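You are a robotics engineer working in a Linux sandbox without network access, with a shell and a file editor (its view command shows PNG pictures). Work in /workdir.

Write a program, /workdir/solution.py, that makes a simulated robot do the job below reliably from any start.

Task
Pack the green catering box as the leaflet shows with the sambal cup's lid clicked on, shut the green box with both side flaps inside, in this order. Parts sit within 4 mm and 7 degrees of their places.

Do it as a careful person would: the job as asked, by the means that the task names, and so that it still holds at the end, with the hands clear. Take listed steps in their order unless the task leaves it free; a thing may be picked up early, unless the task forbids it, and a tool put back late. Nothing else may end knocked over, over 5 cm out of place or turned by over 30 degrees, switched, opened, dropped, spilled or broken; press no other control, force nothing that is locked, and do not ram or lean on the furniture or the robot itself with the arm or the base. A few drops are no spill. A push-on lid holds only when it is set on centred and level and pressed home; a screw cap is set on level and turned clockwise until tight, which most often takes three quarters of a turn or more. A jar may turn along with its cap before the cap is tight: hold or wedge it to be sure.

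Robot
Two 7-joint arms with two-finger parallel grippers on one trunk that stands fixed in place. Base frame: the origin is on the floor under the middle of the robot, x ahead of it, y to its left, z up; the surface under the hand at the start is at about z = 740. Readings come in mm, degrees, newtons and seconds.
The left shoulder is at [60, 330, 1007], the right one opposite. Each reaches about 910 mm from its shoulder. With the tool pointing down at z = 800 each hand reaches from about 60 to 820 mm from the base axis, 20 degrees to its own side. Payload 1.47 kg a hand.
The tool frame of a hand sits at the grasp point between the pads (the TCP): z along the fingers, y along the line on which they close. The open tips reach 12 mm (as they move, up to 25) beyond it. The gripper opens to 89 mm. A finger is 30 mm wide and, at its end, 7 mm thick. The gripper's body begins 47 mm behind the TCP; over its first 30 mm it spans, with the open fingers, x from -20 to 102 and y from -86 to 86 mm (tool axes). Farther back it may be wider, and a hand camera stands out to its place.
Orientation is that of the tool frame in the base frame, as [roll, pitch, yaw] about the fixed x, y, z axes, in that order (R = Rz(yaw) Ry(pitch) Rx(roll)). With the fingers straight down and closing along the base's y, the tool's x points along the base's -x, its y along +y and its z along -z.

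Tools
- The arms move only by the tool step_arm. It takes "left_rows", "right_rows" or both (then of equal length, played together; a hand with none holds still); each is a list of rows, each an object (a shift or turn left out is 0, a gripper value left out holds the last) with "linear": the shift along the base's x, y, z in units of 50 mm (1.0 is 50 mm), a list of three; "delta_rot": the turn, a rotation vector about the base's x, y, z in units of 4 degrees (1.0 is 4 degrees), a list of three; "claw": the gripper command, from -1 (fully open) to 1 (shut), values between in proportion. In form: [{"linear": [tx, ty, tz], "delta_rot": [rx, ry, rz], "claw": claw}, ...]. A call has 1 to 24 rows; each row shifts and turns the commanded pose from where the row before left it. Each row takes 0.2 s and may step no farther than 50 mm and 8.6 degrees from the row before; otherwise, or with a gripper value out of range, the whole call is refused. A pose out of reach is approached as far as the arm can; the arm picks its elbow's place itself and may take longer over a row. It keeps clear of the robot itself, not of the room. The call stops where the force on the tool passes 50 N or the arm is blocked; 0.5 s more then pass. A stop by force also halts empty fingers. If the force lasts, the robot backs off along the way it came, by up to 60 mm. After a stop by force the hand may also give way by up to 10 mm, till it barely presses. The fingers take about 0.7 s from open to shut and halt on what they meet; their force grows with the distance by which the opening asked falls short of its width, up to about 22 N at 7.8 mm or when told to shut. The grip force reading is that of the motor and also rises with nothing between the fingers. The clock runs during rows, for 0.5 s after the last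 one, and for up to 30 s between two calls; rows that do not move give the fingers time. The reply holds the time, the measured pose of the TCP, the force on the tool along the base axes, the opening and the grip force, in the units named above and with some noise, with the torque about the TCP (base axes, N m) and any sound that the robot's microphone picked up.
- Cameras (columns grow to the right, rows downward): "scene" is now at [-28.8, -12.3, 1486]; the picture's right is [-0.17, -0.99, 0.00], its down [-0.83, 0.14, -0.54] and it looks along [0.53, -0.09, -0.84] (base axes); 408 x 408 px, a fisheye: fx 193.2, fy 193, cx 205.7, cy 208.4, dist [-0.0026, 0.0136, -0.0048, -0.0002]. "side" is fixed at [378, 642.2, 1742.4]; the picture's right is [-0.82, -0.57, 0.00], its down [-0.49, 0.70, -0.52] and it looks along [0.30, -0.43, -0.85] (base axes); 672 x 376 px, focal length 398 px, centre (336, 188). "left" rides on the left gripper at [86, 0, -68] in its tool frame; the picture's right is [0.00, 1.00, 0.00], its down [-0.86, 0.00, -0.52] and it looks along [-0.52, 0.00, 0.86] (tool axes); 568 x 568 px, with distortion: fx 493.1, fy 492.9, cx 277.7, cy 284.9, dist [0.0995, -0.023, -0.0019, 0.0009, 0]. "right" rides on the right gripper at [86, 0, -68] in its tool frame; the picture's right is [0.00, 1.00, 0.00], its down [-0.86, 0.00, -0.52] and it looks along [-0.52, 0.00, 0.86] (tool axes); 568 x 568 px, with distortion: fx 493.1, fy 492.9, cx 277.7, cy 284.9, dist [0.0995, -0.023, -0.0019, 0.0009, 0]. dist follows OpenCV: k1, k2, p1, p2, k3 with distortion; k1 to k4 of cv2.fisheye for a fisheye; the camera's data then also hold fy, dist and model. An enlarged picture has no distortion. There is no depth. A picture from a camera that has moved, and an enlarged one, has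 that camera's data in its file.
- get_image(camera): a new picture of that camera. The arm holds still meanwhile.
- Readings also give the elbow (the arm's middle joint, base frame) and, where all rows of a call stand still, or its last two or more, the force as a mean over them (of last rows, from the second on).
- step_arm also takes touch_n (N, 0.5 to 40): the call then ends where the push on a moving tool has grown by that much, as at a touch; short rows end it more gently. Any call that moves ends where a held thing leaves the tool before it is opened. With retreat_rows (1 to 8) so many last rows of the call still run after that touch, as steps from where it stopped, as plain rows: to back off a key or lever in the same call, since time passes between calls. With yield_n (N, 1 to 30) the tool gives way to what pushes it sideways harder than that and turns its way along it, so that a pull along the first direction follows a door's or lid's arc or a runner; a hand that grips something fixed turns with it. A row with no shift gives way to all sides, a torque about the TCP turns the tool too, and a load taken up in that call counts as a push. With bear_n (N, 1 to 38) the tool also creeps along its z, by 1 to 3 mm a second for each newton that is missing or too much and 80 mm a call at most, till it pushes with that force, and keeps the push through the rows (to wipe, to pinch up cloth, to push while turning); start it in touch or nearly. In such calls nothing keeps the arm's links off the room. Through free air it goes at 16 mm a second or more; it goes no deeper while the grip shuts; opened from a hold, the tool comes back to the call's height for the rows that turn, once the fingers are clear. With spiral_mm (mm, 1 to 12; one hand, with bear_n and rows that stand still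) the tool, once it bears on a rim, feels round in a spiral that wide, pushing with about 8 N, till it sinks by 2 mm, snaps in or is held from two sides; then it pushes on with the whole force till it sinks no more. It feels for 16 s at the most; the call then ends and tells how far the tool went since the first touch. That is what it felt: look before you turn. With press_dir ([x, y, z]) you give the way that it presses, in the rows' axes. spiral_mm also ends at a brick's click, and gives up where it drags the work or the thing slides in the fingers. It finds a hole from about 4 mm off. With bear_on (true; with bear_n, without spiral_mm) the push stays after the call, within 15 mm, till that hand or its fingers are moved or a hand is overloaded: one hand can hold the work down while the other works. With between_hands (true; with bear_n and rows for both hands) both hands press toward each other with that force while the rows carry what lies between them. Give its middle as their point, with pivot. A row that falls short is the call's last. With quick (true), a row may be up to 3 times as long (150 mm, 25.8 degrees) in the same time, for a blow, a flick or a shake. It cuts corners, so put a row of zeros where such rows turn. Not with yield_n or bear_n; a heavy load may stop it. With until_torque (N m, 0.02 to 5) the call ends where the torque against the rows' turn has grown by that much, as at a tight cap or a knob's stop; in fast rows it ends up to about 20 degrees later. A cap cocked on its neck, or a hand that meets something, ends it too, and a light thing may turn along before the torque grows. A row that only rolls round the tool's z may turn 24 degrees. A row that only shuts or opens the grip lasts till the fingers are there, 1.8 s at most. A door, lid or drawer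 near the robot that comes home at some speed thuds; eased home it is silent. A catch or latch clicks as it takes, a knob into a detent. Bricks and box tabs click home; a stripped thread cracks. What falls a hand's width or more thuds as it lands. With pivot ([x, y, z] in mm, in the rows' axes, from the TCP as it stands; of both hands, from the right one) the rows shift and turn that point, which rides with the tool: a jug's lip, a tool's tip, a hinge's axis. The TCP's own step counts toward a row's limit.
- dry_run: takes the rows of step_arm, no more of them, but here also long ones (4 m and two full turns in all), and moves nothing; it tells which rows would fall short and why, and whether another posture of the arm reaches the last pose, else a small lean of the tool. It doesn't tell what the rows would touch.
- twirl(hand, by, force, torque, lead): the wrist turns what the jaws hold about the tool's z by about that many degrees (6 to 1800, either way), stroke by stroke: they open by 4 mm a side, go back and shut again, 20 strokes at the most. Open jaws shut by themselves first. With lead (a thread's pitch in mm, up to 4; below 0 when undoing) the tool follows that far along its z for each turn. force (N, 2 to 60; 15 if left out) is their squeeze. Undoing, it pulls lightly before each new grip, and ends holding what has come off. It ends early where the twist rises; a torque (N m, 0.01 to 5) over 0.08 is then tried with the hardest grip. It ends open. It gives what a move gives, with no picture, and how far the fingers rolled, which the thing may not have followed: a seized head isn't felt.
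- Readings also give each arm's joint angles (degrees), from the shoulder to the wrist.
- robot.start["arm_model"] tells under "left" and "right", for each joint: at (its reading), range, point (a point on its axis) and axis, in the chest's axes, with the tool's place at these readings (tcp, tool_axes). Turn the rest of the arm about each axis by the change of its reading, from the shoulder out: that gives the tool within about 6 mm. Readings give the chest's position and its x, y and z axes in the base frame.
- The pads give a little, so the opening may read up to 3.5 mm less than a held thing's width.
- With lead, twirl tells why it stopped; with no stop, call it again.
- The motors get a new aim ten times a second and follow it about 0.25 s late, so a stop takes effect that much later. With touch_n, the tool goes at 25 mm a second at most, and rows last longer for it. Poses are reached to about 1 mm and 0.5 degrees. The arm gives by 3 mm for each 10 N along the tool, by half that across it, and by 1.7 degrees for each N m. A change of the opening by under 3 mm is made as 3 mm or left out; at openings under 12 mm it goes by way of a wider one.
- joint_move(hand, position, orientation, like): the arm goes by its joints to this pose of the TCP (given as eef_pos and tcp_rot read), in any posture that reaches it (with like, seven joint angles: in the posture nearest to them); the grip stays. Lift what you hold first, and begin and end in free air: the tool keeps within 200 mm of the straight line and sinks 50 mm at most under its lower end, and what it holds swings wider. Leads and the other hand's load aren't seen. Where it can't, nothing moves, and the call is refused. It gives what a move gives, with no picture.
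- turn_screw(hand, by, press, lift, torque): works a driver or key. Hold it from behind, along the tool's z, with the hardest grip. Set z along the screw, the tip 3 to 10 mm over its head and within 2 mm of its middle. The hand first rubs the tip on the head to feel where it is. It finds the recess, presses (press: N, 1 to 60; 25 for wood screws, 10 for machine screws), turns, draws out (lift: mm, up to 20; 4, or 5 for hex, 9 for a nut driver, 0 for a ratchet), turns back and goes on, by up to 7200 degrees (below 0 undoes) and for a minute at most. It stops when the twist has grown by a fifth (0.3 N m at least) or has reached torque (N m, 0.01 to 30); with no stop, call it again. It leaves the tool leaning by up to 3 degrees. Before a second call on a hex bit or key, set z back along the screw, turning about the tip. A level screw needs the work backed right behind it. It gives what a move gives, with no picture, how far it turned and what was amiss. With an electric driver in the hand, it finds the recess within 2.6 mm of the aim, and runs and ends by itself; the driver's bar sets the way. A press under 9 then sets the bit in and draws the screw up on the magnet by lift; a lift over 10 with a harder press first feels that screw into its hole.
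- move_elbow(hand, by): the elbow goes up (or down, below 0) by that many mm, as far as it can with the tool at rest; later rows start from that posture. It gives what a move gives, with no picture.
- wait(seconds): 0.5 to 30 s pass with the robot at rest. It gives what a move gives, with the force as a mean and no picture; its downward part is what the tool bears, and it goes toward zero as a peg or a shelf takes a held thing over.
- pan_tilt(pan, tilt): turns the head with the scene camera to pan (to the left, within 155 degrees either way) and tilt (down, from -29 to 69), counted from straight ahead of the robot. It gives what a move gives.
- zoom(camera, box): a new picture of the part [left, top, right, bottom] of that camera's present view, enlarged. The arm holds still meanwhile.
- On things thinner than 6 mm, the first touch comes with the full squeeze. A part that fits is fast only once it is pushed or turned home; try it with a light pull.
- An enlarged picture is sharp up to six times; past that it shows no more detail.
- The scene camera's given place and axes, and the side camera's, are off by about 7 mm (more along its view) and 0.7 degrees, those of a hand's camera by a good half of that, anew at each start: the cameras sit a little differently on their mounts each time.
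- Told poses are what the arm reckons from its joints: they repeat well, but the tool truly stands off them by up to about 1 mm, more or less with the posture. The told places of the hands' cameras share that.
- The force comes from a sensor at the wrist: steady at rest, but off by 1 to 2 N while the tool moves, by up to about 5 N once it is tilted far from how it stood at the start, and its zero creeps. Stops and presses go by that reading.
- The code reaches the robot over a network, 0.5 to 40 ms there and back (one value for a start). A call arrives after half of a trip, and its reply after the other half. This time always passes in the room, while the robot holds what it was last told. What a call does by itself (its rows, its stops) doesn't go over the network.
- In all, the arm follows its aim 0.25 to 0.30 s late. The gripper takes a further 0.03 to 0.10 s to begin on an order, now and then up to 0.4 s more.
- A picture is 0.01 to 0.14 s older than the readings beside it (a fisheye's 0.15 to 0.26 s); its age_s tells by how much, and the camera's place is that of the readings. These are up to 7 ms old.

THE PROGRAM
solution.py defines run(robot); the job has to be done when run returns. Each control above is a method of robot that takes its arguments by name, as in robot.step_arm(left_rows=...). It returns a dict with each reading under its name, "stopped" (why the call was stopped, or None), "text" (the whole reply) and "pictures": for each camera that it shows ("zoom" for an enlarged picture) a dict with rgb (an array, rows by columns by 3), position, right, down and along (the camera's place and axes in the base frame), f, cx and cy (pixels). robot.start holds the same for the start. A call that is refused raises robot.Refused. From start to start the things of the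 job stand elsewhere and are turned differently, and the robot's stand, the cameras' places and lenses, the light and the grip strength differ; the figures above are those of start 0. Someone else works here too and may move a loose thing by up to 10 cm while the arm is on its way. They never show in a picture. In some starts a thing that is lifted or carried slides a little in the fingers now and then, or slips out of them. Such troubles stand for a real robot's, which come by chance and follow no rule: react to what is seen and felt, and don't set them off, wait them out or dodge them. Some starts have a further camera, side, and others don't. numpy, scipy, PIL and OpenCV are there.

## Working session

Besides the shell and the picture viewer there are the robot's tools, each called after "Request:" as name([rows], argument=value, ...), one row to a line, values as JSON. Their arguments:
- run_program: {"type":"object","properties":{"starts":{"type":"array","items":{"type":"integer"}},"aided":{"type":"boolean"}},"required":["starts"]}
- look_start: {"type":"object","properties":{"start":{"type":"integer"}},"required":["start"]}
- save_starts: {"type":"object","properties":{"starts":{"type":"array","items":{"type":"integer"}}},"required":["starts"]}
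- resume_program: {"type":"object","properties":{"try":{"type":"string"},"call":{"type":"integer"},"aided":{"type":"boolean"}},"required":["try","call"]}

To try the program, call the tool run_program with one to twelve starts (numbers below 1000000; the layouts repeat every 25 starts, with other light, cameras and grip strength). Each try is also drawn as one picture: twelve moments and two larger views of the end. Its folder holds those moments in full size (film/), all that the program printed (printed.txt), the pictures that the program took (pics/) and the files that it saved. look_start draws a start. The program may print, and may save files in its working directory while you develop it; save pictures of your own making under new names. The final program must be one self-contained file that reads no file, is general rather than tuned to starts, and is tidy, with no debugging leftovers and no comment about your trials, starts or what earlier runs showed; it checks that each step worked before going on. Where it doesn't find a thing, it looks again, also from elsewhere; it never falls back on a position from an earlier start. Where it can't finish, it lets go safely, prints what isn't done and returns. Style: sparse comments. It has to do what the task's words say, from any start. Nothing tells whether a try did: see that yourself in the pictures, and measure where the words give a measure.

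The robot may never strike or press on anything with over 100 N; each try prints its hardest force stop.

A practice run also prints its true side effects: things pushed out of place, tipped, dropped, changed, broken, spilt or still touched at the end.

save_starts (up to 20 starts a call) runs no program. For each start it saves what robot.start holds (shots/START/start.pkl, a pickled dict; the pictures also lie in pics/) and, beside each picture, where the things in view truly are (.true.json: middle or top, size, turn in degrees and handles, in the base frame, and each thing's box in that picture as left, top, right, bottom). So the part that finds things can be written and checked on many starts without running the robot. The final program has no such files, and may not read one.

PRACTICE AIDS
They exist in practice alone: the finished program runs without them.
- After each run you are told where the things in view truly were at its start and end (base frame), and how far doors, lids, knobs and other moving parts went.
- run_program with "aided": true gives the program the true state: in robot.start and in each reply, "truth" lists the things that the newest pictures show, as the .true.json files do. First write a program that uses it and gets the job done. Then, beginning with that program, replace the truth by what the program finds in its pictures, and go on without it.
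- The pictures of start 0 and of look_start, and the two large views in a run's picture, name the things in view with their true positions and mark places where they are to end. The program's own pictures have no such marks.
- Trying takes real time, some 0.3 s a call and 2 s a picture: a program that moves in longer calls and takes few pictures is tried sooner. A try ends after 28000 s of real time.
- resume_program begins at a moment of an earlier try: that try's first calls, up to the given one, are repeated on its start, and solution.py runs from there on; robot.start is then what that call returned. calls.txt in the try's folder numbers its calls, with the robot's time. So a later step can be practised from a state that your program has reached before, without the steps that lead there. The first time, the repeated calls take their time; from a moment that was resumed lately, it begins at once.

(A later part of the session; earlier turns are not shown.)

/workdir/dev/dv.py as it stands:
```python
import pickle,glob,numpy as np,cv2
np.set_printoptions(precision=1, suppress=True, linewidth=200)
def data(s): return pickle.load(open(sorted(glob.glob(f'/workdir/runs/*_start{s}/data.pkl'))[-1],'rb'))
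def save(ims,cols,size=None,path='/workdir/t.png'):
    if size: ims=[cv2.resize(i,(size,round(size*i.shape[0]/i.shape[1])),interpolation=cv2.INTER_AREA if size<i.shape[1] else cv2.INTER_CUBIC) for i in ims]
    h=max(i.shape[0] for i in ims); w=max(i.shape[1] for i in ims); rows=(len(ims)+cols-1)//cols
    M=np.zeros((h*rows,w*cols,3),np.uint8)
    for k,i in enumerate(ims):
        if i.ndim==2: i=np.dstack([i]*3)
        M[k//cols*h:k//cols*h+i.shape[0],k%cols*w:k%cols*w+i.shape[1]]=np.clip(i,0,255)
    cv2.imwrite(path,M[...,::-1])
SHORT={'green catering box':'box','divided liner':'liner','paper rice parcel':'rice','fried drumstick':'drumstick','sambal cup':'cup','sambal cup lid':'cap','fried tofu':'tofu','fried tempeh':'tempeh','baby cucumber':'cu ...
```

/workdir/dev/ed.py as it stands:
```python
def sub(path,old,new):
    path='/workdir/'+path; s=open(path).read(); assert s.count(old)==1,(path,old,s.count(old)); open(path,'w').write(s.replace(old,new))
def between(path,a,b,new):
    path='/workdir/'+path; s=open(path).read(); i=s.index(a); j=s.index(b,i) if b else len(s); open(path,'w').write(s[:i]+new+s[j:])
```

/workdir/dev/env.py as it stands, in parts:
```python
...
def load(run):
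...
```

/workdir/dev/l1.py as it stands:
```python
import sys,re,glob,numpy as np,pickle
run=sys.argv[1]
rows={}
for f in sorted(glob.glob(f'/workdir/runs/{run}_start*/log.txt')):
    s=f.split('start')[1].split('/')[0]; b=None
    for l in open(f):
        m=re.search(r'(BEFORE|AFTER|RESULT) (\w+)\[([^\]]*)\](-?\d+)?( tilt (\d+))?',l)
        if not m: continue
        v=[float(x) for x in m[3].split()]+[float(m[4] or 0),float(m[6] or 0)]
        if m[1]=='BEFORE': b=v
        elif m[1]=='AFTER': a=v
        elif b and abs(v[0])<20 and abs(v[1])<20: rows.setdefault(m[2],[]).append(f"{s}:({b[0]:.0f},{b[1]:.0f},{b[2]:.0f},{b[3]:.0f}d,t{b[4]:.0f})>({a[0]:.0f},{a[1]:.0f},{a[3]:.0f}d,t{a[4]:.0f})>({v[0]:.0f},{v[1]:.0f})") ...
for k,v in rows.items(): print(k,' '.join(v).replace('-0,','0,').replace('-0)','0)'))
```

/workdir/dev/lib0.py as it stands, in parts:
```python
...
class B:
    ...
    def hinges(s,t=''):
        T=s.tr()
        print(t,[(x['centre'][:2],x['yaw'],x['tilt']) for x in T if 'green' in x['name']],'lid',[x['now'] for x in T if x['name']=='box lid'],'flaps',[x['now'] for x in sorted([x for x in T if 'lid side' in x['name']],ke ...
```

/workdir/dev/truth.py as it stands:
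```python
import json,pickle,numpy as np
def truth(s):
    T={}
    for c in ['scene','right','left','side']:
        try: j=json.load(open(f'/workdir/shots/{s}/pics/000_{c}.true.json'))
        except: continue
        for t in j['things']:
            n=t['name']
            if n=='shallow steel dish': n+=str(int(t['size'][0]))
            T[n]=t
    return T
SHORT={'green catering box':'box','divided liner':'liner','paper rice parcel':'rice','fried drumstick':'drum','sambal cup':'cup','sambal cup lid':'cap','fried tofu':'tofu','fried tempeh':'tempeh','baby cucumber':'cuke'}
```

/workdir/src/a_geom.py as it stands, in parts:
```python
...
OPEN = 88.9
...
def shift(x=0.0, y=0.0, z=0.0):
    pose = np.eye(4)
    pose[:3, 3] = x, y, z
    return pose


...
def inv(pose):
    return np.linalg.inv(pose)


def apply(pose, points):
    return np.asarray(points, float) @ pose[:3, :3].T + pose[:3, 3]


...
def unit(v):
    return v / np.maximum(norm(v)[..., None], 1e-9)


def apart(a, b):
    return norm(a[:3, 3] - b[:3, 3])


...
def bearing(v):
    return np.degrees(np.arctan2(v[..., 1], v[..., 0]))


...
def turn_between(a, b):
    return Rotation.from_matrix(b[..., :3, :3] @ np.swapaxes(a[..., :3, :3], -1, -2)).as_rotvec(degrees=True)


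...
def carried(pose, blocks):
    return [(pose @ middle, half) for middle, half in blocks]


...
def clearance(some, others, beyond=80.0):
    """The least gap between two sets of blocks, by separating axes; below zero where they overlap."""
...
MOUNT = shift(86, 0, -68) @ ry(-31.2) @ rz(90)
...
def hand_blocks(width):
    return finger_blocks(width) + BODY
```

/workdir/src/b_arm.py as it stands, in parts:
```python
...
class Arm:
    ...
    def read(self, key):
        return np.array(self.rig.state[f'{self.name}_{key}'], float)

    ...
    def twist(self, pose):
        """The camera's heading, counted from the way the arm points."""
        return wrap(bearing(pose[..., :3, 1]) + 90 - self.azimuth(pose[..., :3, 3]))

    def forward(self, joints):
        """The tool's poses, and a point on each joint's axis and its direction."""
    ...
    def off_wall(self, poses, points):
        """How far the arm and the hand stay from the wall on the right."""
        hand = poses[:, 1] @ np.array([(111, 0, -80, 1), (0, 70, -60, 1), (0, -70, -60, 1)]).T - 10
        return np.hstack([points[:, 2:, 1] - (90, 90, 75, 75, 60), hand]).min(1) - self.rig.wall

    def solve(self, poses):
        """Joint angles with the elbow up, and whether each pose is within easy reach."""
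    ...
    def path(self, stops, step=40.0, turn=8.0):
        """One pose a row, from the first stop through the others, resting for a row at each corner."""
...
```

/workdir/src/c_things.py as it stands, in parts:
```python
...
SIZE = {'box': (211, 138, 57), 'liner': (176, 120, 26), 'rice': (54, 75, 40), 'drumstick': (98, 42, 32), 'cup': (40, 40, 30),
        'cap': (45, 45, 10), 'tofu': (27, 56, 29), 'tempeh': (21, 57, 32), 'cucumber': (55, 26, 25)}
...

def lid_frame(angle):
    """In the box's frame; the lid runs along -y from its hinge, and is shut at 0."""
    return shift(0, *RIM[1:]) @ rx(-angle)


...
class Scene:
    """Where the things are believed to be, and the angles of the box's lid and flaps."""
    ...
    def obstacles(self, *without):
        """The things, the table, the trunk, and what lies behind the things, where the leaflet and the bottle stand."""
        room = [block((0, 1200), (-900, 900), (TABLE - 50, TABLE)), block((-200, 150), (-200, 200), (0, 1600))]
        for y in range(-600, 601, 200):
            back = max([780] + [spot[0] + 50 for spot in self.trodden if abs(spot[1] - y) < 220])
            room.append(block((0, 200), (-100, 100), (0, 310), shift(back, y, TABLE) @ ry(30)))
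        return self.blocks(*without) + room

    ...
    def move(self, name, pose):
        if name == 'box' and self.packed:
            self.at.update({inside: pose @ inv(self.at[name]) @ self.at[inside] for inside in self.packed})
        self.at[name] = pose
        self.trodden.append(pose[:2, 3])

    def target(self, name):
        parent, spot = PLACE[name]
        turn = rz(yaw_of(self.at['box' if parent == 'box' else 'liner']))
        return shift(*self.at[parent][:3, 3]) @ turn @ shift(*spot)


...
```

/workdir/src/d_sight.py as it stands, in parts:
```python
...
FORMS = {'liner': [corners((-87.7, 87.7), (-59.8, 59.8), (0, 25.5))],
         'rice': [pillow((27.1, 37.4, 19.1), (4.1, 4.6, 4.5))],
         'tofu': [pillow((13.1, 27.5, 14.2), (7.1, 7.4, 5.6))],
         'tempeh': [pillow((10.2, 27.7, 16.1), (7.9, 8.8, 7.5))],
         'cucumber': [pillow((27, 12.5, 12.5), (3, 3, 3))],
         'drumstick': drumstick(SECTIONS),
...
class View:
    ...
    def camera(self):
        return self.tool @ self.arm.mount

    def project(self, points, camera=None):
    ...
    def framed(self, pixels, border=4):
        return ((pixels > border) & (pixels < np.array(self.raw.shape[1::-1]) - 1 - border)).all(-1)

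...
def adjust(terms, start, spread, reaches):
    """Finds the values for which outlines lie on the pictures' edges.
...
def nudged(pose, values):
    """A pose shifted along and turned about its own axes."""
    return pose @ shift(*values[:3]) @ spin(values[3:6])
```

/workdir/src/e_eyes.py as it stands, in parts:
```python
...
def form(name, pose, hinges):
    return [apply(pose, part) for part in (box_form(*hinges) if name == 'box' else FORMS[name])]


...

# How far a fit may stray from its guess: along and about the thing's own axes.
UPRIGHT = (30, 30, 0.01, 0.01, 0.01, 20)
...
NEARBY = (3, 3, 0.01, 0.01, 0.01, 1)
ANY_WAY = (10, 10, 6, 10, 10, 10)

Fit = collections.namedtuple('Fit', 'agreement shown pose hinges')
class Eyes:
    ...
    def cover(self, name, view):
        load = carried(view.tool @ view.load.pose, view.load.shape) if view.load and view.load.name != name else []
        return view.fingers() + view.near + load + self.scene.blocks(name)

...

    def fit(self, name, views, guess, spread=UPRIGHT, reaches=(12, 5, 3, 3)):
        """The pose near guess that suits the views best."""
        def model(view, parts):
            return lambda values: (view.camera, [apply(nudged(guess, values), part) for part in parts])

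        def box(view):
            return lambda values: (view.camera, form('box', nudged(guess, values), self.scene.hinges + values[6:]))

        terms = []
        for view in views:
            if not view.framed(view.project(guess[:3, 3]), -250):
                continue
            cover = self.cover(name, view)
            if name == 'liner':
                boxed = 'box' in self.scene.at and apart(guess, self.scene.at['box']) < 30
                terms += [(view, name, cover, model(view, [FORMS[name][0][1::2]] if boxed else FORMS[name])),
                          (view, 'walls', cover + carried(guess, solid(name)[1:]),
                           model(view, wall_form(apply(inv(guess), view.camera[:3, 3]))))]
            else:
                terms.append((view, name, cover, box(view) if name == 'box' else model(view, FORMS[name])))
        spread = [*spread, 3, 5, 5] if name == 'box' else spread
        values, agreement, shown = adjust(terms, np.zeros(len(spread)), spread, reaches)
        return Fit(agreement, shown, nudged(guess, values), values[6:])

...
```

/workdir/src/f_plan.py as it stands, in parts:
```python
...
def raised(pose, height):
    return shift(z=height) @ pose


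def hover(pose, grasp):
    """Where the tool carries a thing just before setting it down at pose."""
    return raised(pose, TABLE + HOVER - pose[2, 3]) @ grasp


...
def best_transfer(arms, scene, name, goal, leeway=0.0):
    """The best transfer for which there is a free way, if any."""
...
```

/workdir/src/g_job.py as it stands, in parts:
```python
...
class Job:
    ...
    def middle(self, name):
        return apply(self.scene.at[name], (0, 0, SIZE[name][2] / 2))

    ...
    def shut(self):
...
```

```bash
cd /workdir; grep -E "^\[(9[0-9]|10[0-9]|11[0-9]) " runs/024_start10/log.txt | cut -c1-210 | sed 's/the force on the tool //'; sed -n '98,112p' runs/024_start10/calls.txt | tr '\n' ';'; echo; echo; grep -E "^\[(15[0-9]|16[0-9]|170) " runs/024_start2/log.txt | cut -c1-150; echo; grep -E "^\[(26[0-9]|27[0-9]|28[0-9]|29[0-3]) " runs/024_start3/log.txt | cut -c1-150 | grep -v "fit [bldrt]"
```

```text
[90 133]   fit drumstick [29] 0.95 moved 0.5 err [0.2 1.2 0. ] -0.1 
[93 138]   fit drumstick [30] 0.76 moved 1.9 err [0.2 0.9 1.8] -0.4 
[93 138]   fit drumstick [29, 30] 0.79 moved 1.2 err [-0.2  1.1  1.1] -0.3 
[97 144]   grip 36.5 38.4 4.9
[99 145]   held 31 err [-1.9  0.7  1.5] -0.3 tilt 0 38.4 5.3 J3 -137.2
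[100 146]   took True left 0/0 cost 53 width 38.4 force 4.2
[100 146] put left
[103 153]   held 32 err [-1.8  0.8  1.6] 0.0 tilt 1 38.4 4.8 J3 -83.6
[103 153]   fit liner [32] 0.69 moved 0.5 err [-0.3  0.1  0. ] -0.4 
[107 157]   held 33 err [-1.7  0.6  0.8] -0.2 tilt 0 38.9 5.0 J3 -99.4
[107 157]   BEFORE drum[ 1.3  0.7 13.5]0 tilt 0 box [404.0, 140.0, 769.0] -76.0 line[ 1.2  0.7 -0.5]0
[108 157] STOP step_arm stopped in row 1 (left hand): passed its limit at 50 N (the readings are from after the stop); the commanded pose is now the measured one l[129,-36,-99,143,-81,47,1
[108 157] TEXT step_arm stops so far: 1, the hardest at 50 N
[110 158]   held 34 err [-0.4 -4.1 15.2] -4.3 tilt 0 40.5 0.0 J3 -99.3
[110 158]   AFTER drum[ 0.4  5.1 -0.5]4 tilt 0 box [404.0, 140.0, 769.0] -76.0 line[ 1.5  1.7 -0.5]0
[111 160] inspect
[116 169]   fit box [35, 36] 0.91 moved 0.3 err [-0.4  0.1 -0.5] 0.3 [106.2  -0.2   0.4]
[116 169]   fit liner [35, 36] 0.74 moved 1.3 err [-0.1  0.6  0. ] 0.2 
[116 169]   fit drumstick [35, 36] 0.90 moved 4.7 err [-0.7  0.   1. ] -0.4 
[116 169]   RESULT drum[ 0.4  5.1 -0.5]4 l[38,-33,0,156,-22,40,52] r[-6,-18,0,102,13,96,85]
[116 169] pack rice
[116 169] take rice
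[119 174]   fit rice [37] 0.84 moved 1.7 err [ 1.4 -0.6 -0. ] -0.2 
98 144.8 s wait;99 144.8 s get_image;100 146.2 s step_arm;101 151.9 s step_arm;102 152.8 s step_arm;103 152.8 s get_image;104 154.2 s step_arm;105 154.9 s step_arm;106 156.7 s step_arm;107 156.7 s get_image;108 157.4 s step_arm;109 158.4 s wait;110 158.4 s get_image;111 160.1 s step_arm;112 163.6 s joint_move;

[150 224]   fit cup [45] 0.84 moved 1.3 err [ 0.2 -1.2 -0. ]  
[153 226]   fit cup [46] 0.84 moved 2.7 err [ 1.9 -2.7  1.6]  
[153 226]   fit cup [45, 46] 0.73 moved 1.0 err [ 0.8 -2.1 -0. ]  
[158 234]   grip 36 36.1 0.2
[160 236] TROUBLE in take the cup is not between the fingers
[160 236] TROUBLE in pack the cup is not between the fingers
[161 237] hunt cup
[167 246]   search cup 2 0.89 err [-0.2 -0.7 -0. ] 
[167 246] pack cup
[167 246] take cup
[169 251]   fit cup [49] 0.94 moved 0.8 err [-0.  -1.5 -0. ]  
[170 252] TROUBLE in take the right hand has no free way
[170 252] TROUBLE in pack the right hand has no free way
[170 252] hunt cup

[264 375]   fit cap [78, 79] 0.90 moved 0.2 err [1.9 1.4 2.1]  
[264 375]   RESULT temp[ 1.  -1.  -1.5]-3 l[-6,-18,0,103,13,96,85] r[45,-10,2,141,-39,29,68]
[264 375] pack cucumber
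[264 375] take cucumber
[266 378]   fit cucumber [80] 0.97 moved 2.3 err [ 1.9 -1.3  0.5] -0.4 
[269 381]   fit cucumber [81] 0.94 moved 1.4 err [ 1.6 -1.7  1.9] -0.8 
[269 381]   fit cucumber [80, 81] 0.93 moved 1.9 err [ 1.9 -1.6  2.3] -0.7 
[274 387]   grip 22.5 22.7 0.0
[276 388]   held 82 err [ 12.4 -79.1   2.2] 4.3 tilt 0 22.7 0.1 J3 0.3
[277 389]   took True right 180/12 cost 56 width 22.7 force 0.1
[277 389] put right
[279 394]   held 83 err [-428.9 -194.9   68.4] -82.4 tilt 0 22.7 0.1 J3 26.7
[282 398] STOP step_arm stopped in row 4 (right hand): the force on the tool changed by as much as was asked; the commanded pose now lies on the row's
[283 398]   held 84 err [-428.4 -196.5   15.3] -82.6 tilt 0 22.4 0.1 J3 25.0
[283 398]   BEFORE cucu[431.7 192.6  -1. ]82 tilt 0 box [465.0, 0.0, 769.0] -75.0 line[-0.5 -1.9 -0.5]0
[286 400]   held 85 err [-428.3 -196.3   15.4] -82.6 tilt 0 27.5 0.2 J3 24.9
[286 400]   AFTER cucu[434.9 188.   -1. ]81 tilt 0 box [463.0, 0.0, 769.0] -74.0 line[-0.6 -1.9 -0.5]-1
[287 401] inspect
[292 410]   fit cap [86, 87] 0.90 moved 0.3 err [1.2 0.9 2.1]  
[292 410]   fit cucumber [86, 87] 0.06 moved 6.7 err [-433.3 -192.     0.5] -80.6 
[292 410]   RESULT cucu[434.9 188.   -1. ]81 l[-6,-18,0,103,13,96,85] r[46,-10,1,141,-39,29,67]
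[292 410] shut
```

```bash
cd /workdir; cat > dev/p6.py <<'E'
exec(open('/workdir/dev/env.py').read())
def desc(G): return f"{round(bearing(G[:3,1])+90)%360}/{np.degrees(np.arcsin(G[2,0])):.0f}"
rig,V=load('024_start2'); sc=Scene()
for n,p in V[49].s['at'].items(): sc.move(n,p)
sc.packed=V[49].s['packed']; name='cup'; goal=sc.target(name)
w=best_transfer(rig.arms,sc,name,goal); hold=w.turn@w.grasp; print(w.arm.name,desc(w.grasp),w.cost,sc.at['cup'][:3,3])
ob=sc.obstacles()+carried(w.arm.other.rest,hand_blocks(OPEN)); H=hover(sc.at[name],hold)
print(clearance(carried(H,hand_blocks(60)),ob),clearance(carried(V[49].tool,hand_blocks(60)),ob),w.arm.solve([H,V[49].tool]))
P=w.arm.path([V[49].tool,H],20,8); print(np.array([clearance(carried(p,hand_blocks(60)),ob) for p in P]),w.arm.solve(P)[1])
print(w.arm.twist(H),w.arm.twist(V[49].tool))
rig,V=load('024_start8'); v=V[-1]; a=v.arm; rig.wall=-503
j,f=a.solve([v.tool,raised(v.tool,72)]); print(j,f,a.off_wall(*a.forward(j)[:2]))
E
python3 dev/p6.py
```

```text
right 180/-20 35.99800923305707 [ 498.8 -157.7  740. ]
9.585629194084675 80.0 (array([[  13.9,   13.4,    0. ,  119.9,   23.1,   55.6,   56.6],
       [  -1.3,  -30.5,    0. ,  167.1,   91.9,   38. , -123.8]]), array([ True,  True]))
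[80.  73.2 59.8 46.4 36.9 31.7 22.4 16.4 10.8  5.   4.9  7.3 11.2 12.5 16.8 22.5 15.6  9.6] [ True  True  True False False False False  True  True  True  True  True  True  True  True  True  True  True]
-78.99608183627505 33.20461101755234
[[ -7.1  21.3   0.  123.3  -0.3  35.4  58.7]
 [ -7.1  12.9   0.  121.1  -0.2  46.   58.7]] [ True  True] [0.7 0.7]
```

```bash
cd /workdir
cat > dev/c4.py <<'E'
exec(open('/workdir/dev/env.py').read())
import pickle
for run in sys.argv[1:]:
    rig,V=load(run); terms=[]; sc=Scene(); ey=Eyes(rig,sc); names=['liner','drumstick','cup','cap','tofu','tempeh','cucumber','rice']
    for v in V:
        sc.at={n:p for n,p in v.T.items()}; sc.hinges[:]=v.s['hinges']
        if 'shut' in v.s['ctx'] or v.load: continue
        i=3-3*v.arm.side
        for n in names:
            if n not in v.T or v.s['truth'][n]['tilt']>1 or n in v.s['packed'] or v.T[n][2,3]>750: continue
            P=v.T[n]
            if not v.framed(v.project(P[:3,3]),0) or apart(P,v.camera)>620: continue
            if n not in v.s['at'] and v.index>8: continue
            if n in v.s['at'] and apart(v.s['at'][n],P)>8: continue
            k=12+names.index(n)
            def model(x,v=v,i=i,P=P,n=n,k=k):
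                c=np.array([0,0,SIZE[n][2]/2])
                return nudged(v.tool@v.arm.mount,x[i:i+6]),[apply(P,p+x[k]*unit(p-c)) for p in FORMS[n]]
            terms.append((v,n,ey.cover(n,v),model))
    x,q,_=adjust(terms,np.zeros(20),[5,5,5,1,1,1]*2+[0.5]*8,[8,4,3,3])
    print(run,len(terms),f'{q:.2f}',*[np.r_[MOUNT[:3,:3]@x[i:i+3],10*MOUNT[:3,:3]@x[i+3:i+6]] for i in (0,6)],'grow',(10*x[12:]).round().astype(int),flush=True)
E
(python3 dev/c4.py 024_start{0,1,2,3,4} 023_start6 > /tmp/a.txt 2>&1 & python3 dev/c4.py 024_start{5,7,8,9,10} 023_start11 023_start12 > /tmp/b.txt 2>&1; wait); cat /tmp/a.txt /tmp/b.txt; python3 -c "
import sys; sys.path.insert(0,'dev')
from truth import truth
T=truth(1)
for k,v in T.items(): print(k,v['centre'],v['size'],v.get('foot_top_z'))"
```

```text
024_start0 73 0.81 [-0.9 -0.1 -0.3  0.1  0.9  0.7] [ 2.   2.4  0.2  3.3 -1.5  2.4] grow [ 0 -1  3  0  2 -2  1 -6]
024_start1 72 0.78 [ 0.   1.8  0.8  2.  -1.2  1.3] [-0.5 -3.5 -0.4 -2.9  0.5 -2.2] grow [-2  2  0  0  1  0 -1 -1]
024_start2 101 0.82 [-0.8  0.2  0.5  0.7  0.2 -2.5] [ 0.3 -2.4  0.4 -2.4 -0.1 -1.8] grow [-4  0  1 -2 -1  0 -3  0]
024_start3 83 0.76 [-1.1 -1.  -2.4 -3.   2.1  1.2] [-0.8 -3.3  0.6 -3.7 -2.  -2. ] grow [4 0 6 1 3 1 1 3]
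024_start4 59 0.80 [ 0.6 -0.8 -0.1 -1.6 -0.1 -0.3] [-1.8  3.1 -1.1  1.1  2.7  1.3] grow [ 1  2  2  1  0 -1  4 -1]
023_start6 154 0.81 [-0.8 -0.8 -0.2 -1.9 -1.  -1.2] [-3.7 -1.2  0.4 -0.6  3.3 -0.9] grow [ 2  0  3 -2  0  0 -3  7]
024_start5 111 0.78 [ 1.8  0.3 -0.9  0.4 -1.4 -1. ] [-2.8 -1.3 -0.9 -1.1  3.9 -1.2] grow [ 2 -4  1 -2  2  1  2  5]
024_start7 55 0.77 [ 1.   0.1  0.8 -1.7 -3.6  1.5] [-3.2  0.1 -1.2 -0.3  2.3 -0.3] grow [-1  0  3  0  4 -1  1  2]
024_start8 33 0.85 [ 0.3 -0.4 -0.  -0.8 -0.3 -0. ] [-1.8  1.8 -0.6  0.9  3.2  0.6] grow [-1  1  4 -2 -2 -2 -2  0]
024_start9 79 0.83 [ 0.6  0.6  0.1 -1.1 -1.5  0.2] [-2.  -0.6 -0.3 -1.6  1.  -0.3] grow [1 2 1 1 2 2 2 2]
024_start10 65 0.83 [ 0.2  1.6  1.2  0.6 -1.3  0.3] [-1.7 -2.  -0.3 -2.3  1.3 -1.2] grow [-2  1  3  1  2  2  0 -1]
023_start11 62 0.76 [ 0.1 -2.3 -0.2 -1.   0.4 -3.3] [-1.2  3.4 -1.1  3.7  3.1  2.8] grow [-2  4  3  0  0  0 -2  3]
023_start12 58 0.77 [-2.4 -0.7 -0.1  0.   2.3 -0.8] [ 0.2 -2.7  0.7 -0.4 -0.4 -1.9] grow [-2 -4  3 -4 -1 -1 -4  0]
green catering box [616.0, 5.0, 769.0] [212.0, 139.0, 57.0] [740.0, 797.0]
divided liner [415.0, 288.0, 753.0] [176.0, 120.0, 26.0] [740.0, 766.0]
paper rice parcel [703.0, 417.0, 764.0] [54.0, 75.0, 40.0] [744.0, 784.0]
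baby cucumber [684.0, -200.0, 756.0] [55.0, 26.0, 25.0] [744.0, 769.0]
fried drumstick [717.0, 308.0, 760.0] [98.0, 42.0, 32.0] [744.0, 776.0]
sambal cup [772.0, 139.0, 755.0] [40.0, 40.0, 30.0] [740.0, 770.0]
fried tofu [659.0, -260.0, 758.0] [27.0, 56.0, 29.0] [744.0, 773.0]
fried tempeh [635.0, -319.0, 760.0] [21.0, 57.0, 32.0] [744.0, 776.0]
sambal cup lid [509.0, -171.0, 745.0] [45.0, 45.0, 10.0] [740.0, 750.0]Traceback (most recent call last):
  File "<string>", line 5, in <module>
    for k,v in T.items(): print(k,v['centre'],v['size'],v.get('foot_top_z'))
                                              ~^^^^^^^^
KeyError: 'size'
```

```bash
cd /workdir; cat > dev/c5.py <<'E'
exec(open('/workdir/dev/env.py').read())
for run in sys.argv[1:]:
    rig,V=load(run); sc=Scene(); ey=Eyes(rig,sc); names=['box','liner','drumstick','cup','cap','tofu','tempeh','cucumber']; out={'left':[],'right':[]}
    for v in V:
        sc.at={n:p for n,p in v.T.items()}; sc.hinges[:]=v.s['hinges']; terms=[]
        if 'shut' in v.s['ctx']: continue
        for n in names:
            if n not in v.T or v.s['truth'][n]['tilt']>1 or v.T[n][2,3]>750 or (n=='cup' and 'cap' in v.s['packed']): continue
            P=v.T[n]
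            if not v.framed(v.project(P[:3,3]),0) or apart(P,v.camera)>620: continue
            if n not in v.s['at'] and v.index>8 and not (v.load and v.load.name==n): continue
            if n in v.s['at'] and apart(v.s['at'][n],P)>8: continue
            if n=='liner' and n in v.s['packed']: continue
            def model(x,v=v,P=P,n=n): return shift(*x)@v.camera,form(n,P,sc.hinges)
            terms.append((v,n,ey.cover(n,v),model))
        if not terms: continue
        x,q,_=adjust(terms,np.zeros(3),[5,5,.01],[14,6,3,3])
        if q>.6: out[v.arm.name].append(f"{v.index}:z{v.camera[2,3]-740:.0f},h{bearing(v.tool[:3,1])+90:.0f}({x[0]:.1f},{x[1]:.1f})")
    for k in out: print(run,k,' '.join(out[k][:26]))
E
python3 dev/c5.py 024_start1 023_start12 024_start3
```

```text
024_start1 left 0:z497,h-0(-0.6,0.3) 2:z487,h-0(-1.6,-0.1) 4:z496,h0(-0.1,0.5) 6:z497,h-30(-0.4,1.1) 8:z425,h-30(0.1,0.3) 9:z193,h7(4.5,0.2) 13:z127,h180(0.4,0.7) 14:z406,h254(-0.5,0.3) 15:z405,h-36(-0.7,0.6) 16:z405,h34(-0.2,0.9) 20:z309,h18(-1.0,-0.2) 21:z166,h-81(-1.2,-0.4) 22:z94,h-81(-4.1,0.5) 27:z290,h-62(-0.9,-0.3) 28:z306,h-7(-0.1,0.7) 29:z292,h23(0.1,-0.2) 30:z164,h-75(-0.9,0.0) 35:z291,h-63(-0.9,-0.2) 36:z305,h-7(-0.4,0.8) 40:z175,h181(-1.7,1.3) 43:z291,h-63(-1.1,-0.2) 44:z305,h-8(-0.3,0.3) 45:z312,h-15(-1.0,-1.1) 46:z194,h2(-1.4,-0.6) 47:z122,h-0(-1.4,-0.7) 48:z194,h270(-1.0,-1.1)
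024_start1 right 1:z504,h0(-0.6,0.5) 3:z492,h-0(-0.3,0.4) 5:z503,h0(-0.4,0.8) 7:z481,h25(-0.2,0.7) 17:z412,h-28(0.2,1.3) 18:z412,h42(-0.2,0.7) 19:z412,h112(0.6,1.0) 24:z478,h270(0.5,3.9) 53:z309,h19(-0.4,1.6) 54:z168,h-2(-1.1,2.4) 55:z96,h-5(-0.2,2.3) 56:z168,h90(-1.2,0.4) 58:z115,h90(-3.5,1.7) 59:z294,h68(-0.3,1.8) 60:z312,h14(-0.2,2.3) 61:z322,h7(0.2,1.8) 62:z184,h-28(0.5,2.6) 64:z185,h-0(-0.7,2.6) 67:z294,h69(-0.3,1.7) 68:z312,h14(-0.2,1.9) 69:z323,h1(-0.1,1.6) 70:z188,h-19(0.3,1.9) 72:z190,h0(-0.5,2.4) 73:z131,h-0(-0.9,2.9) 75:z294,h68(-0.6,1.7) 76:z312,h14(-0.3,2.0)
023_start12 left 0:z499,h-0(0.5,1.2) 2:z489,h0(0.6,0.8) 4:z499,h0(0.6,0.8) 6:z499,h-30(-0.9,1.1) 15:z407,h253(0.0,0.0) 16:z407,h-37(-0.4,0.1) 17:z408,h33(-0.6,0.2) 18:z312,h0(0.4,0.7) 19:z167,h107(-0.1,0.3) 20:z95,h107(0.6,-1.3) 21:z382,h-25(-0.5,0.3) 22:z419,h0(-0.8,0.5) 23:z312,h0(-1.2,0.2) 24:z168,h108(-1.3,0.3) 25:z95,h108(-1.2,0.9) 26:z383,h-26(-0.7,0.5) 27:z419,h-1(-0.8,0.5) 28:z312,h-0(-0.9,0.5) 29:z167,h82(-0.7,0.5) 30:z95,h82(0.1,-1.4) 33:z293,h-63(-0.6,0.6) 34:z308,h-9(-1.0,0.5) 35:z293,h-34(-0.8,1.2) 36:z165,h-79(-0.7,0.8) 39:z294,h-63(-0.7,0.7) 40:z308,h-8(-0.9,0.3)
023_start12 right 1:z497,h0(0.5,0.8) 3:z485,h0(-0.2,2.0) 5:z496,h-0(-0.9,1.6) 7:z474,h25(-0.6,1.5) 8:z425,h28(-0.2,2.2) 9:z198,h264(1.7,1.9) 12:z406,h-33(0.3,3.1) 13:z405,h37(-0.1,1.3) 14:z406,h107(0.7,0.3) 32:z475,h-90(2.1,4.2) 47:z312,h15(0.5,1.6) 48:z178,h-26(1.1,2.0) 49:z107,h-23(1.6,2.1) 50:z180,h90(-1.1,0.4) 51:z288,h63(0.4,1.7) 52:z305,h8(0.3,2.7) 53:z302,h-4(1.9,2.4) 54:z164,h-53(2.3,3.1) 55:z92,h-55(1.9,2.6)
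024_start3 left 0:z499,h0(-0.4,0.3) 2:z489,h-0(-0.4,-0.0) 4:z499,h0(-0.5,-0.3) 6:z499,h-30(-1.8,-1.0) 20:z407,h251(-0.8,-0.7) 21:z407,h-39(-1.0,-0.4) 22:z408,h31(-1.0,-0.7) 23:z312,h-3(-1.1,-0.4) 24:z169,h115(-0.7,-0.7) 25:z96,h115(-2.6,-0.3) 30:z292,h-65(-1.3,-0.8) 31:z308,h-11(-1.3,-0.6) 32:z293,h-32(-0.9,-1.3) 33:z163,h262(-0.4,-0.5) 38:z293,h-66(-1.4,-0.6) 39:z308,h-11(-1.3,-0.8) 43:z177,h195(-0.1,0.3) 44:z115,h195(0.2,-0.8) 45:z115,h195(0.2,-0.9) 46:z292,h-65(-1.5,-0.4) 47:z308,h-11(-1.5,-0.9)
024_start3 right 1:z498,h0(-1.9,-2.0) 3:z487,h0(-2.2,-0.4) 5:z497,h-0(-2.4,0.1) 7:z476,h25(-1.2,0.6) 8:z379,h58(-1.5,-0.3) 9:z418,h34(-1.7,-0.3) 10:z418,h25(-1.8,-0.1) 11:z426,h37(-1.4,-0.2) 12:z196,h-69(-0.3,0.7) 15:z125,h105(-3.0,0.4) 16:z125,h105(-3.7,0.0) 17:z406,h-31(-1.3,1.5) 18:z406,h39(-0.9,-0.2) 19:z406,h109(-0.1,-0.3) 27:z471,h-90(-2.2,2.0) 48:z313,h16(-1.8,-0.2) 49:z175,h-28(-1.7,1.8) 50:z105,h-26(-1.3,3.0) 51:z176,h104(-1.3,0.4) 54:z290,h66(-1.7,0.2) 55:z307,h10(-1.5,1.6) 56:z303,h19(-2.1,0.5) 57:z162,h-31(-1.4,1.7) 59:z162,h75(-1.6,1.4) 60:z110,h75(-2.0,0.9) 61:z111,h75(-1.9,1.8)
```

```bash
cd /workdir; cat > /tmp/e.py <<'E'
exec(open('/workdir/dev/ed.py').read())
between('src/e_eyes.py','    def fit(self, name','        terms = []\n        for view in views:\n            if not view.framed(view.project(guess','''    def fit(self, name, views, guess, spread=UPRIGHT, reaches=(12, 5, 3, 3), axes=np.eye(4)):
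        """The pose near guess that suits the views best."""
        frame = shift(*(middle(name, guess) - axes[:3, 3])) @ axes

        def pose(values):
            return nudged(frame, values) @ inv(frame) @ guess

        def model(view, parts):
            return lambda values: (view.camera, [apply(pose(values), part) for part in parts])

        def box(view):
            return lambda values: (view.camera, form('box', pose(values), self.scene.hinges + values[6:]))

''')
sub('src/e_eyes.py',"return Fit(agreement, shown, nudged(guess, values), values[6:])","return Fit(agreement, shown, pose(values), values[6:])")
sub('src/e_eyes.py',"# How far a fit may stray from its guess: along and about the thing's own axes.","# How far a fit may stray from its guess, along and about three axes.")
sub('src/e_eyes.py',"ANY_WAY = (10, 10, 6, 10, 10, 10)","ANY_WAY = (10, 10, 6, 10, 10, 10)\nBETWEEN_PADS = (6, 0.5, 3, 0.3, 5, 0.5)")
sub('src/c_things.py',"def lid_frame(angle):",'''def middle(name, pose):
    return apply(pose, (0, 0, SIZE[name][2] / 2))


def lid_frame(angle):''')
E
python3 /tmp/e.py; cat > dev/h1.py <<'E'
exec(open('/workdir/dev/env.py').read())
rows={}
for run in sys.argv[1:]:
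    rig,V=load(run); sc=Scene(); ey=Eyes(rig,sc); A=None
    for v in V:
        if not v.load: A=None; continue
        n=v.load.name; sc.at=dict(v.s['at']); sc.hinges[:]=v.s['hinges']; G=v.tool@v.load.pose
        if A=='done': continue
        if A is None:
            f=ey.fit(n,[v],G,UPRIGHT); d=(middle(n,f.pose)-middle(n,G))@v.tool[:3,:3]; txt=f"{f.agreement:.2f}({d[0]:.1f},{d[1]:.1f},{turn_between(G,f.pose)[2]:.0f})"
        f=ey.fit(n,[v],G,BETWEEN_PADS,axes=v.tool); d=np.r_[(middle(n,f.pose)-middle(n,G))@v.tool[:3,:3],turn_between(G,f.pose)@v.tool[:3,:3]][[0,2,4]]
        if A is None: A=(f,d,txt)
        else:
            e=d-A[1]; rows.setdefault(n,[]).append(f"{run.split('t')[-1]}: {A[2]} A{A[0].agreement:.2f}({A[1][0]:.1f},{A[1][1]:.1f},{A[1][2]:.0f}) B{f.agreement:.2f}({e[0]:.1f},{e[1]:.1f},{e[2]:.0f})t{v.s['truth'][n]['tilt']}"); A='done'
for k,r in rows.items(): print(k,' | '.join(r).replace('0.','.'))
E
python3 dev/h1.py 024_start{0,1,2,3,4,5,7,9,10} 023_start11
```

```text
box 0: .95(.3,.6,-0) A.95(-.0,-.3,1) B.99(.0,.0,0)t0 | 1: .50(-.0,-1.5,-1) A.39(.6,.1,-3) B.82(.1,.0,-1)t1 | 2: .93(.0,-1.0,-0) A.89(-.4,-.4,0) B.89(.1,-.0,-0)t0 | 3: .48(-2.1,1.1,-0) A.45(-1.9,-.5,3) B.93(2.3,.1,-1)t0 | 4: .77(-.0,-2.1,-0) A.56(-1.1,-.5,2) B.62(-.1,-.0,0)t1 | 5: .57(-2.4,-1.7,1) A.44(-1.8,-.1,-2) B.96(2.6,.1,0)t1 | 7: .89(-.0,-1.6,0) A.86(-1.2,-1.3,1) B.86(.1,-.1,-0)t0 | 9: .94(-.0,-3.1,-0) A.53(.0,-.3,-0) B.73(-.0,.2,0)t1 | 10: .57(-.4,-1.6,-0) A.44(.2,.0,-3) B.83(.0,.0,-0)t1 | 11: .93(.1,-2.5,0) A.92(.6,-2.8,0) B.95(-.0,-.0,0)t0
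liner 0: .65(.7,.8,-0) A.69(1.0,-.7,0) B.76(.1,-.3,-0)t0 | 0: .70(.8,.7,-1) A.74(1.1,-.8,0) B.75(.2,.8,0)t0 | 1: .64(.4,.2,0) A.73(1.4,-1.9,1) B.68(-.8,1.4,-1)t0 | 1: .53(.3,-.1,1) A.57(.7,-.5,1) B.59(-.2,.7,-0)t0 | 2: .62(.4,.6,0) A.72(1.0,-.0,1) B.77(.1,-.3,-0)t0 | 2: .69(.7,.6,0) A.77(1.1,-.4,1) B.79(-.1,1.1,0)t0 | 3: .64(-.3,.5,0) A.68(.3,-.2,1) B.67(.0,-.2,-0)t0 | 3: .63(-.1,.6,0) A.69(.3,-.4,1) B.64(.1,1.0,1)t0 | 4: .54(1.3,-.3,-1) A.66(1.1,1.2,-1) B.62(.0,-.4,0)t1 | 4: .56(.7,.3,0) A.62(.4,.8,1) B.63(.4,-.3,-0)t0 | 4: .61(1.1,.2,-0) A.70(.6,.5,0) B.61(-.1,1.5,-1)t0 | 5: .56(.5,-.3,0) A.68(.6,-.5,1) B.73(.0,.0,0)t0 | 5: .52(.7,-.5,1) A.68(.8,-.6,2) B.71(-.2,2.1,-1)t0 | 7: .57(.7,.4,-0) A.67(1.3,-.8,2) B.65(-.4,.3,-1)t0 | 7: .52(.6,.3,-0) A.55(1.5,-1.1,2) B.56(-.3,1.5,-1)t0 | 9: .64(.7,.3,0) A.71(1.5,-1.6,1) B.67(1.2,-1.9,2)t0 | 9: .55(.5,.2,0) A.66(2.9,-3.7,3) B.70(-.2,1.6,-0)t0 | 10: .63(.4,-.1,-0) A.72(1.1,-1.2,1) B.68(-.1,.8,1)t0 | 10: .59(-.1,.3,0) A.74(1.0,-.5,2) B.69(.1,.6,-0)t0 | 11: .62(.8,-.3,1) A.76(1.7,-2.0,2) B.61(-1.3,2.4,-2)t0
drumstick 0: .48(-1.8,.3,-1) A.59(-1.0,.6,-3) B.66(.0,-.2,0)t0 | 1: .45(.3,.8,0) A.62(.2,.7,-3) B.65(1.0,-1.0,1)t0 | 2: .55(-.1,.9,-0) A.63(-.1,.7,-2) B.68(.9,-.2,-1)t0 | 3: .47(.5,.6,1) A.62(-.3,.5,-3) B.68(.9,-.2,-1)t0 | 4: .45(-.3,.3,1) A.54(-.1,2.3,-4) B.72(1.7,-1.8,1)t1 | 5: .55(-.7,.3,-1) A.61(1.1,.5,-3) B.67(.3,-.4,0)t0 | 7: .57(.1,.2,-0) A.63(-.1,1.8,-3) B.66(1.0,-.6,-0)t0 | 9: .55(-.9,.1,-1) A.64(.1,1.0,-3) B.71(.9,-.4,-1)t1 | 10: .51(1.4,.8,0) A.60(1.5,.1,-2) B.67(-.1,.3,-0)t1 | 11: .52(-.4,.3,1) A.63(-.7,.9,-3) B.69(1.4,1.1,-4)t3
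rice 0: .54(-1.3,.2,3) A.66(-2.2,2.4,-5) B.64(.8,1.0,-3)t0 | 1: .46(-.7,1.0,-1) A.66(-2.2,2.3,-4) B.68(1.2,1.1,-3)t0 | 2: .49(-.9,.8,-1) A.65(-1.8,2.4,-5) B.61(.8,.6,-4)t0 | 3: .60(-1.9,-.6,-0) A.62(-.1,.8,-5) B.59(-.4,1.5,-4)t0 | 4: .55(-.0,.1,-1) A.73(-.5,1.6,-5) B.61(.6,.9,-0)t0 | 5: .51(-.3,.1,2) A.63(-.7,2.2,-5) B.59(.5,1.6,3)t0 | 7: .43(.1,-.2,-2) A.63(-1.5,2.7,-5) B.64(.7,.7,-0)t0 | 9: .49(-.9,1.9,0) A.59(-2.3,2.7,-5) B.61(1.5,.6,-4)t0 | 10: .53(.4,.2,-1) A.73(-1.0,2.7,-5) B.67(.6,.7,-3)t0 | 11: .52(-2.3,1.1,1) A.68(-1.0,1.7,-7) B.64(1.0,.5,-3)t0
cup 0: .51(2.0,-.1,-2) A.75(.6,-.3,-3) B.91(.2,-.2,-0)t0 | 1: .64(.3,.1,-0) A.86(-1.8,.5,-4) B.92(.1,-.1,0)t0 | 3: .61(-1.0,.2,-1) A.84(-1.0,-1.7,-3) B.90(-.1,.0,-0)t0 | 4: .61(1.1,.0,-0) A.91(.0,-1.0,-4) B.85(.1,-.1,0)t0 | 5: .23(-1.8,-.8,-1) A.26(.5,-.8,-5) B.91(-.4,-.2,2)t0 | 7: .60(-2.5,.1,1) A.79(-1.9,-2.2,-3) B.88(-.2,.0,-0)t1 | 9: .59(-.3,.4,2) A.92(-2.6,.3,-4) B.91(.2,-.2,0)t0 | 10: .35(-2.9,.6,1) A.38(-.2,-1.3,-5) B.90(.4,-.6,2)t1 | 11: .65(-.6,-1.0,-1) A.89(-2.6,.1,-4) B.88(.4,-.4,0)t0
cap 0: .70(-.6,-.6,-1) A.84(-2.1,.2,3) B.90(3.3,-1.6,-3)t0 | 1: .73(-.2,.4,1) A.77(-.3,.2,-1) B.80(1.0,-1.1,1)t0 | 3: .54(-2.3,.8,-0) A.68(-.6,-.8,-1) B.80(.3,-.3,0)t0 | 4: .66(.4,-.8,5) A.75(.6,.1,-2) B.79(.5,-.6,0)t0 | 7: .56(-2.2,.1,1) A.63(-2.2,.4,-1) B.81(1.3,-1.3,1)t0 | 9: .50(-2.4,-.4,-1) A.72(-1.0,-.6,-1) B.77(.7,-.6,0)t0 | 10: .77(.0,.8,2) A.83(.3,-.4,-1) B.80(.5,-.5,0)t1
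tofu 0: .52(-3.5,1.5,5) A.54(-3.7,4.4,-1) B.66(1.6,-.9,-2)t0 | 1: .49(-.1,.4,1) A.56(-.5,.5,-3) B.64(2.6,-1.5,-2)t0 | 3: .45(-2.1,2.2,6) A.55(-5.4,2.5,-1) B.66(1.2,.8,1)t0 | 4: .59(-1.1,-.9,1) A.62(-3.1,1.1,1) B.65(5.5,-3.2,-3)t0 | 5: .42(-1.3,.4,2) A.44(-.3,-.3,-2) B.66(1.3,-.2,-2)t0 | 7: .58(-2.0,.2,-0) A.61(-1.7,-.6,-0) B.65(3.7,.1,-3)t3 | 9: .46(-1.0,.1,1) A.55(-1.0,.0,-2) B.62(1.6,-.8,-1)t0 | 9: .30(3.9,2.1,10) A.15(2.8,-1.3,0) B.07(-1.0,2.0,0)t93 | 10: .63(-.6,-1.0,-1) A.62(-1.6,.2,2) B.63(3.7,-1.9,-3)t0
tempeh 0: .69(1.2,-.3,0) A.71(.2,1.3,-2) B.85(2.8,-1.4,-3)t0 | 0: .75(1.5,-.8,-1) A.78(2.3,-.2,-2) B.46(-1.7,6.3,5)t0 | 1: .57(-1.7,-.4,0) A.63(-.7,.9,-2) B.76(2.3,-.2,1)t3 | 3: .65(.2,.1,-0) A.71(-.7,1.5,-2) B.82(1.8,-.3,-4)t0 | 4: .63(-1.5,-.8,1) A.65(-.6,-1.1,0) B.78(2.3,-1.2,-2)t0 | 5: .69(-.9,-.2,-2) A.68(-1.4,.9,-2) B.84(2.3,-1.0,-3)t0 | 7: .66(-2.7,-1.2,-0) A.65(-1.2,-.5,-2) B.02(1.0,.4,2)t0 | 7: .76(-2.5,-.4,0) A.81(-3.1,.9,-1) B.84(2.1,-.4,-4)t0 | 9: .59(-1.2,-.8,-0) A.64(-1.9,1.1,-2) B.78(1.5,-.4,-4)t0 | 10: .61(-1.1,.1,-1) A.61(-1.4,-.1,1) B.76(2.1,-1.1,-1)t0
cucumber 0: .76(3.4,-.5,0) A.72(2.9,.6,-1) B.90(1.8,-1.4,-0)t0 | 0: .07(-2.2,1.5,2) A.06(-.4,-.1,-0) B.10(-1.5,-1.0,-2)t0 | 0: .61(1.8,.2,-2) A.68(3.9,-1.7,-4) B.83(.3,.1,4)t0 | 0: .72(2.1,.0,-1) A.74(1.5,.7,-2) B.80(2.3,-2.5,1)t1 | 0: .72(1.9,-.0,-1) A.73(1.2,.7,-2) B.81(2.2,-2.2,0)t0 | 1: .65(-.4,.3,-2) A.69(-.5,.9,-3) B.02(-.5,-1.0,3)t74 | 1: .76(.3,-.2,-1) A.81(-.5,.5,1) B.67(.4,-.3,-0)t78 | 3: .06(-1.0,-.8,6) A.05(-.8,-.2,-0) B.08(-.1,.1,0)t0 | 4: .80(-.7,.2,-1) A.80(-.4,-.8,2) B.94(2.5,-1.3,-4)t0 | 5: .69(-1.4,-.9,0) A.71(.3,-.9,-2) B.91(.4,-.7,1)t0 | 7: .86(-1.5,-.3,-0) A.86(-1.6,-.6,1) B.96(3.6,-2.1,-2)t0 | 9: .66(-.8,-.1,0) A.78(.4,-.4,-2) B.90(.2,-.4,1)t0 | 10: .69(-.4,-.1,-1) A.79(.7,-.6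,-2) B.98(.5,-.8,1)t0
```

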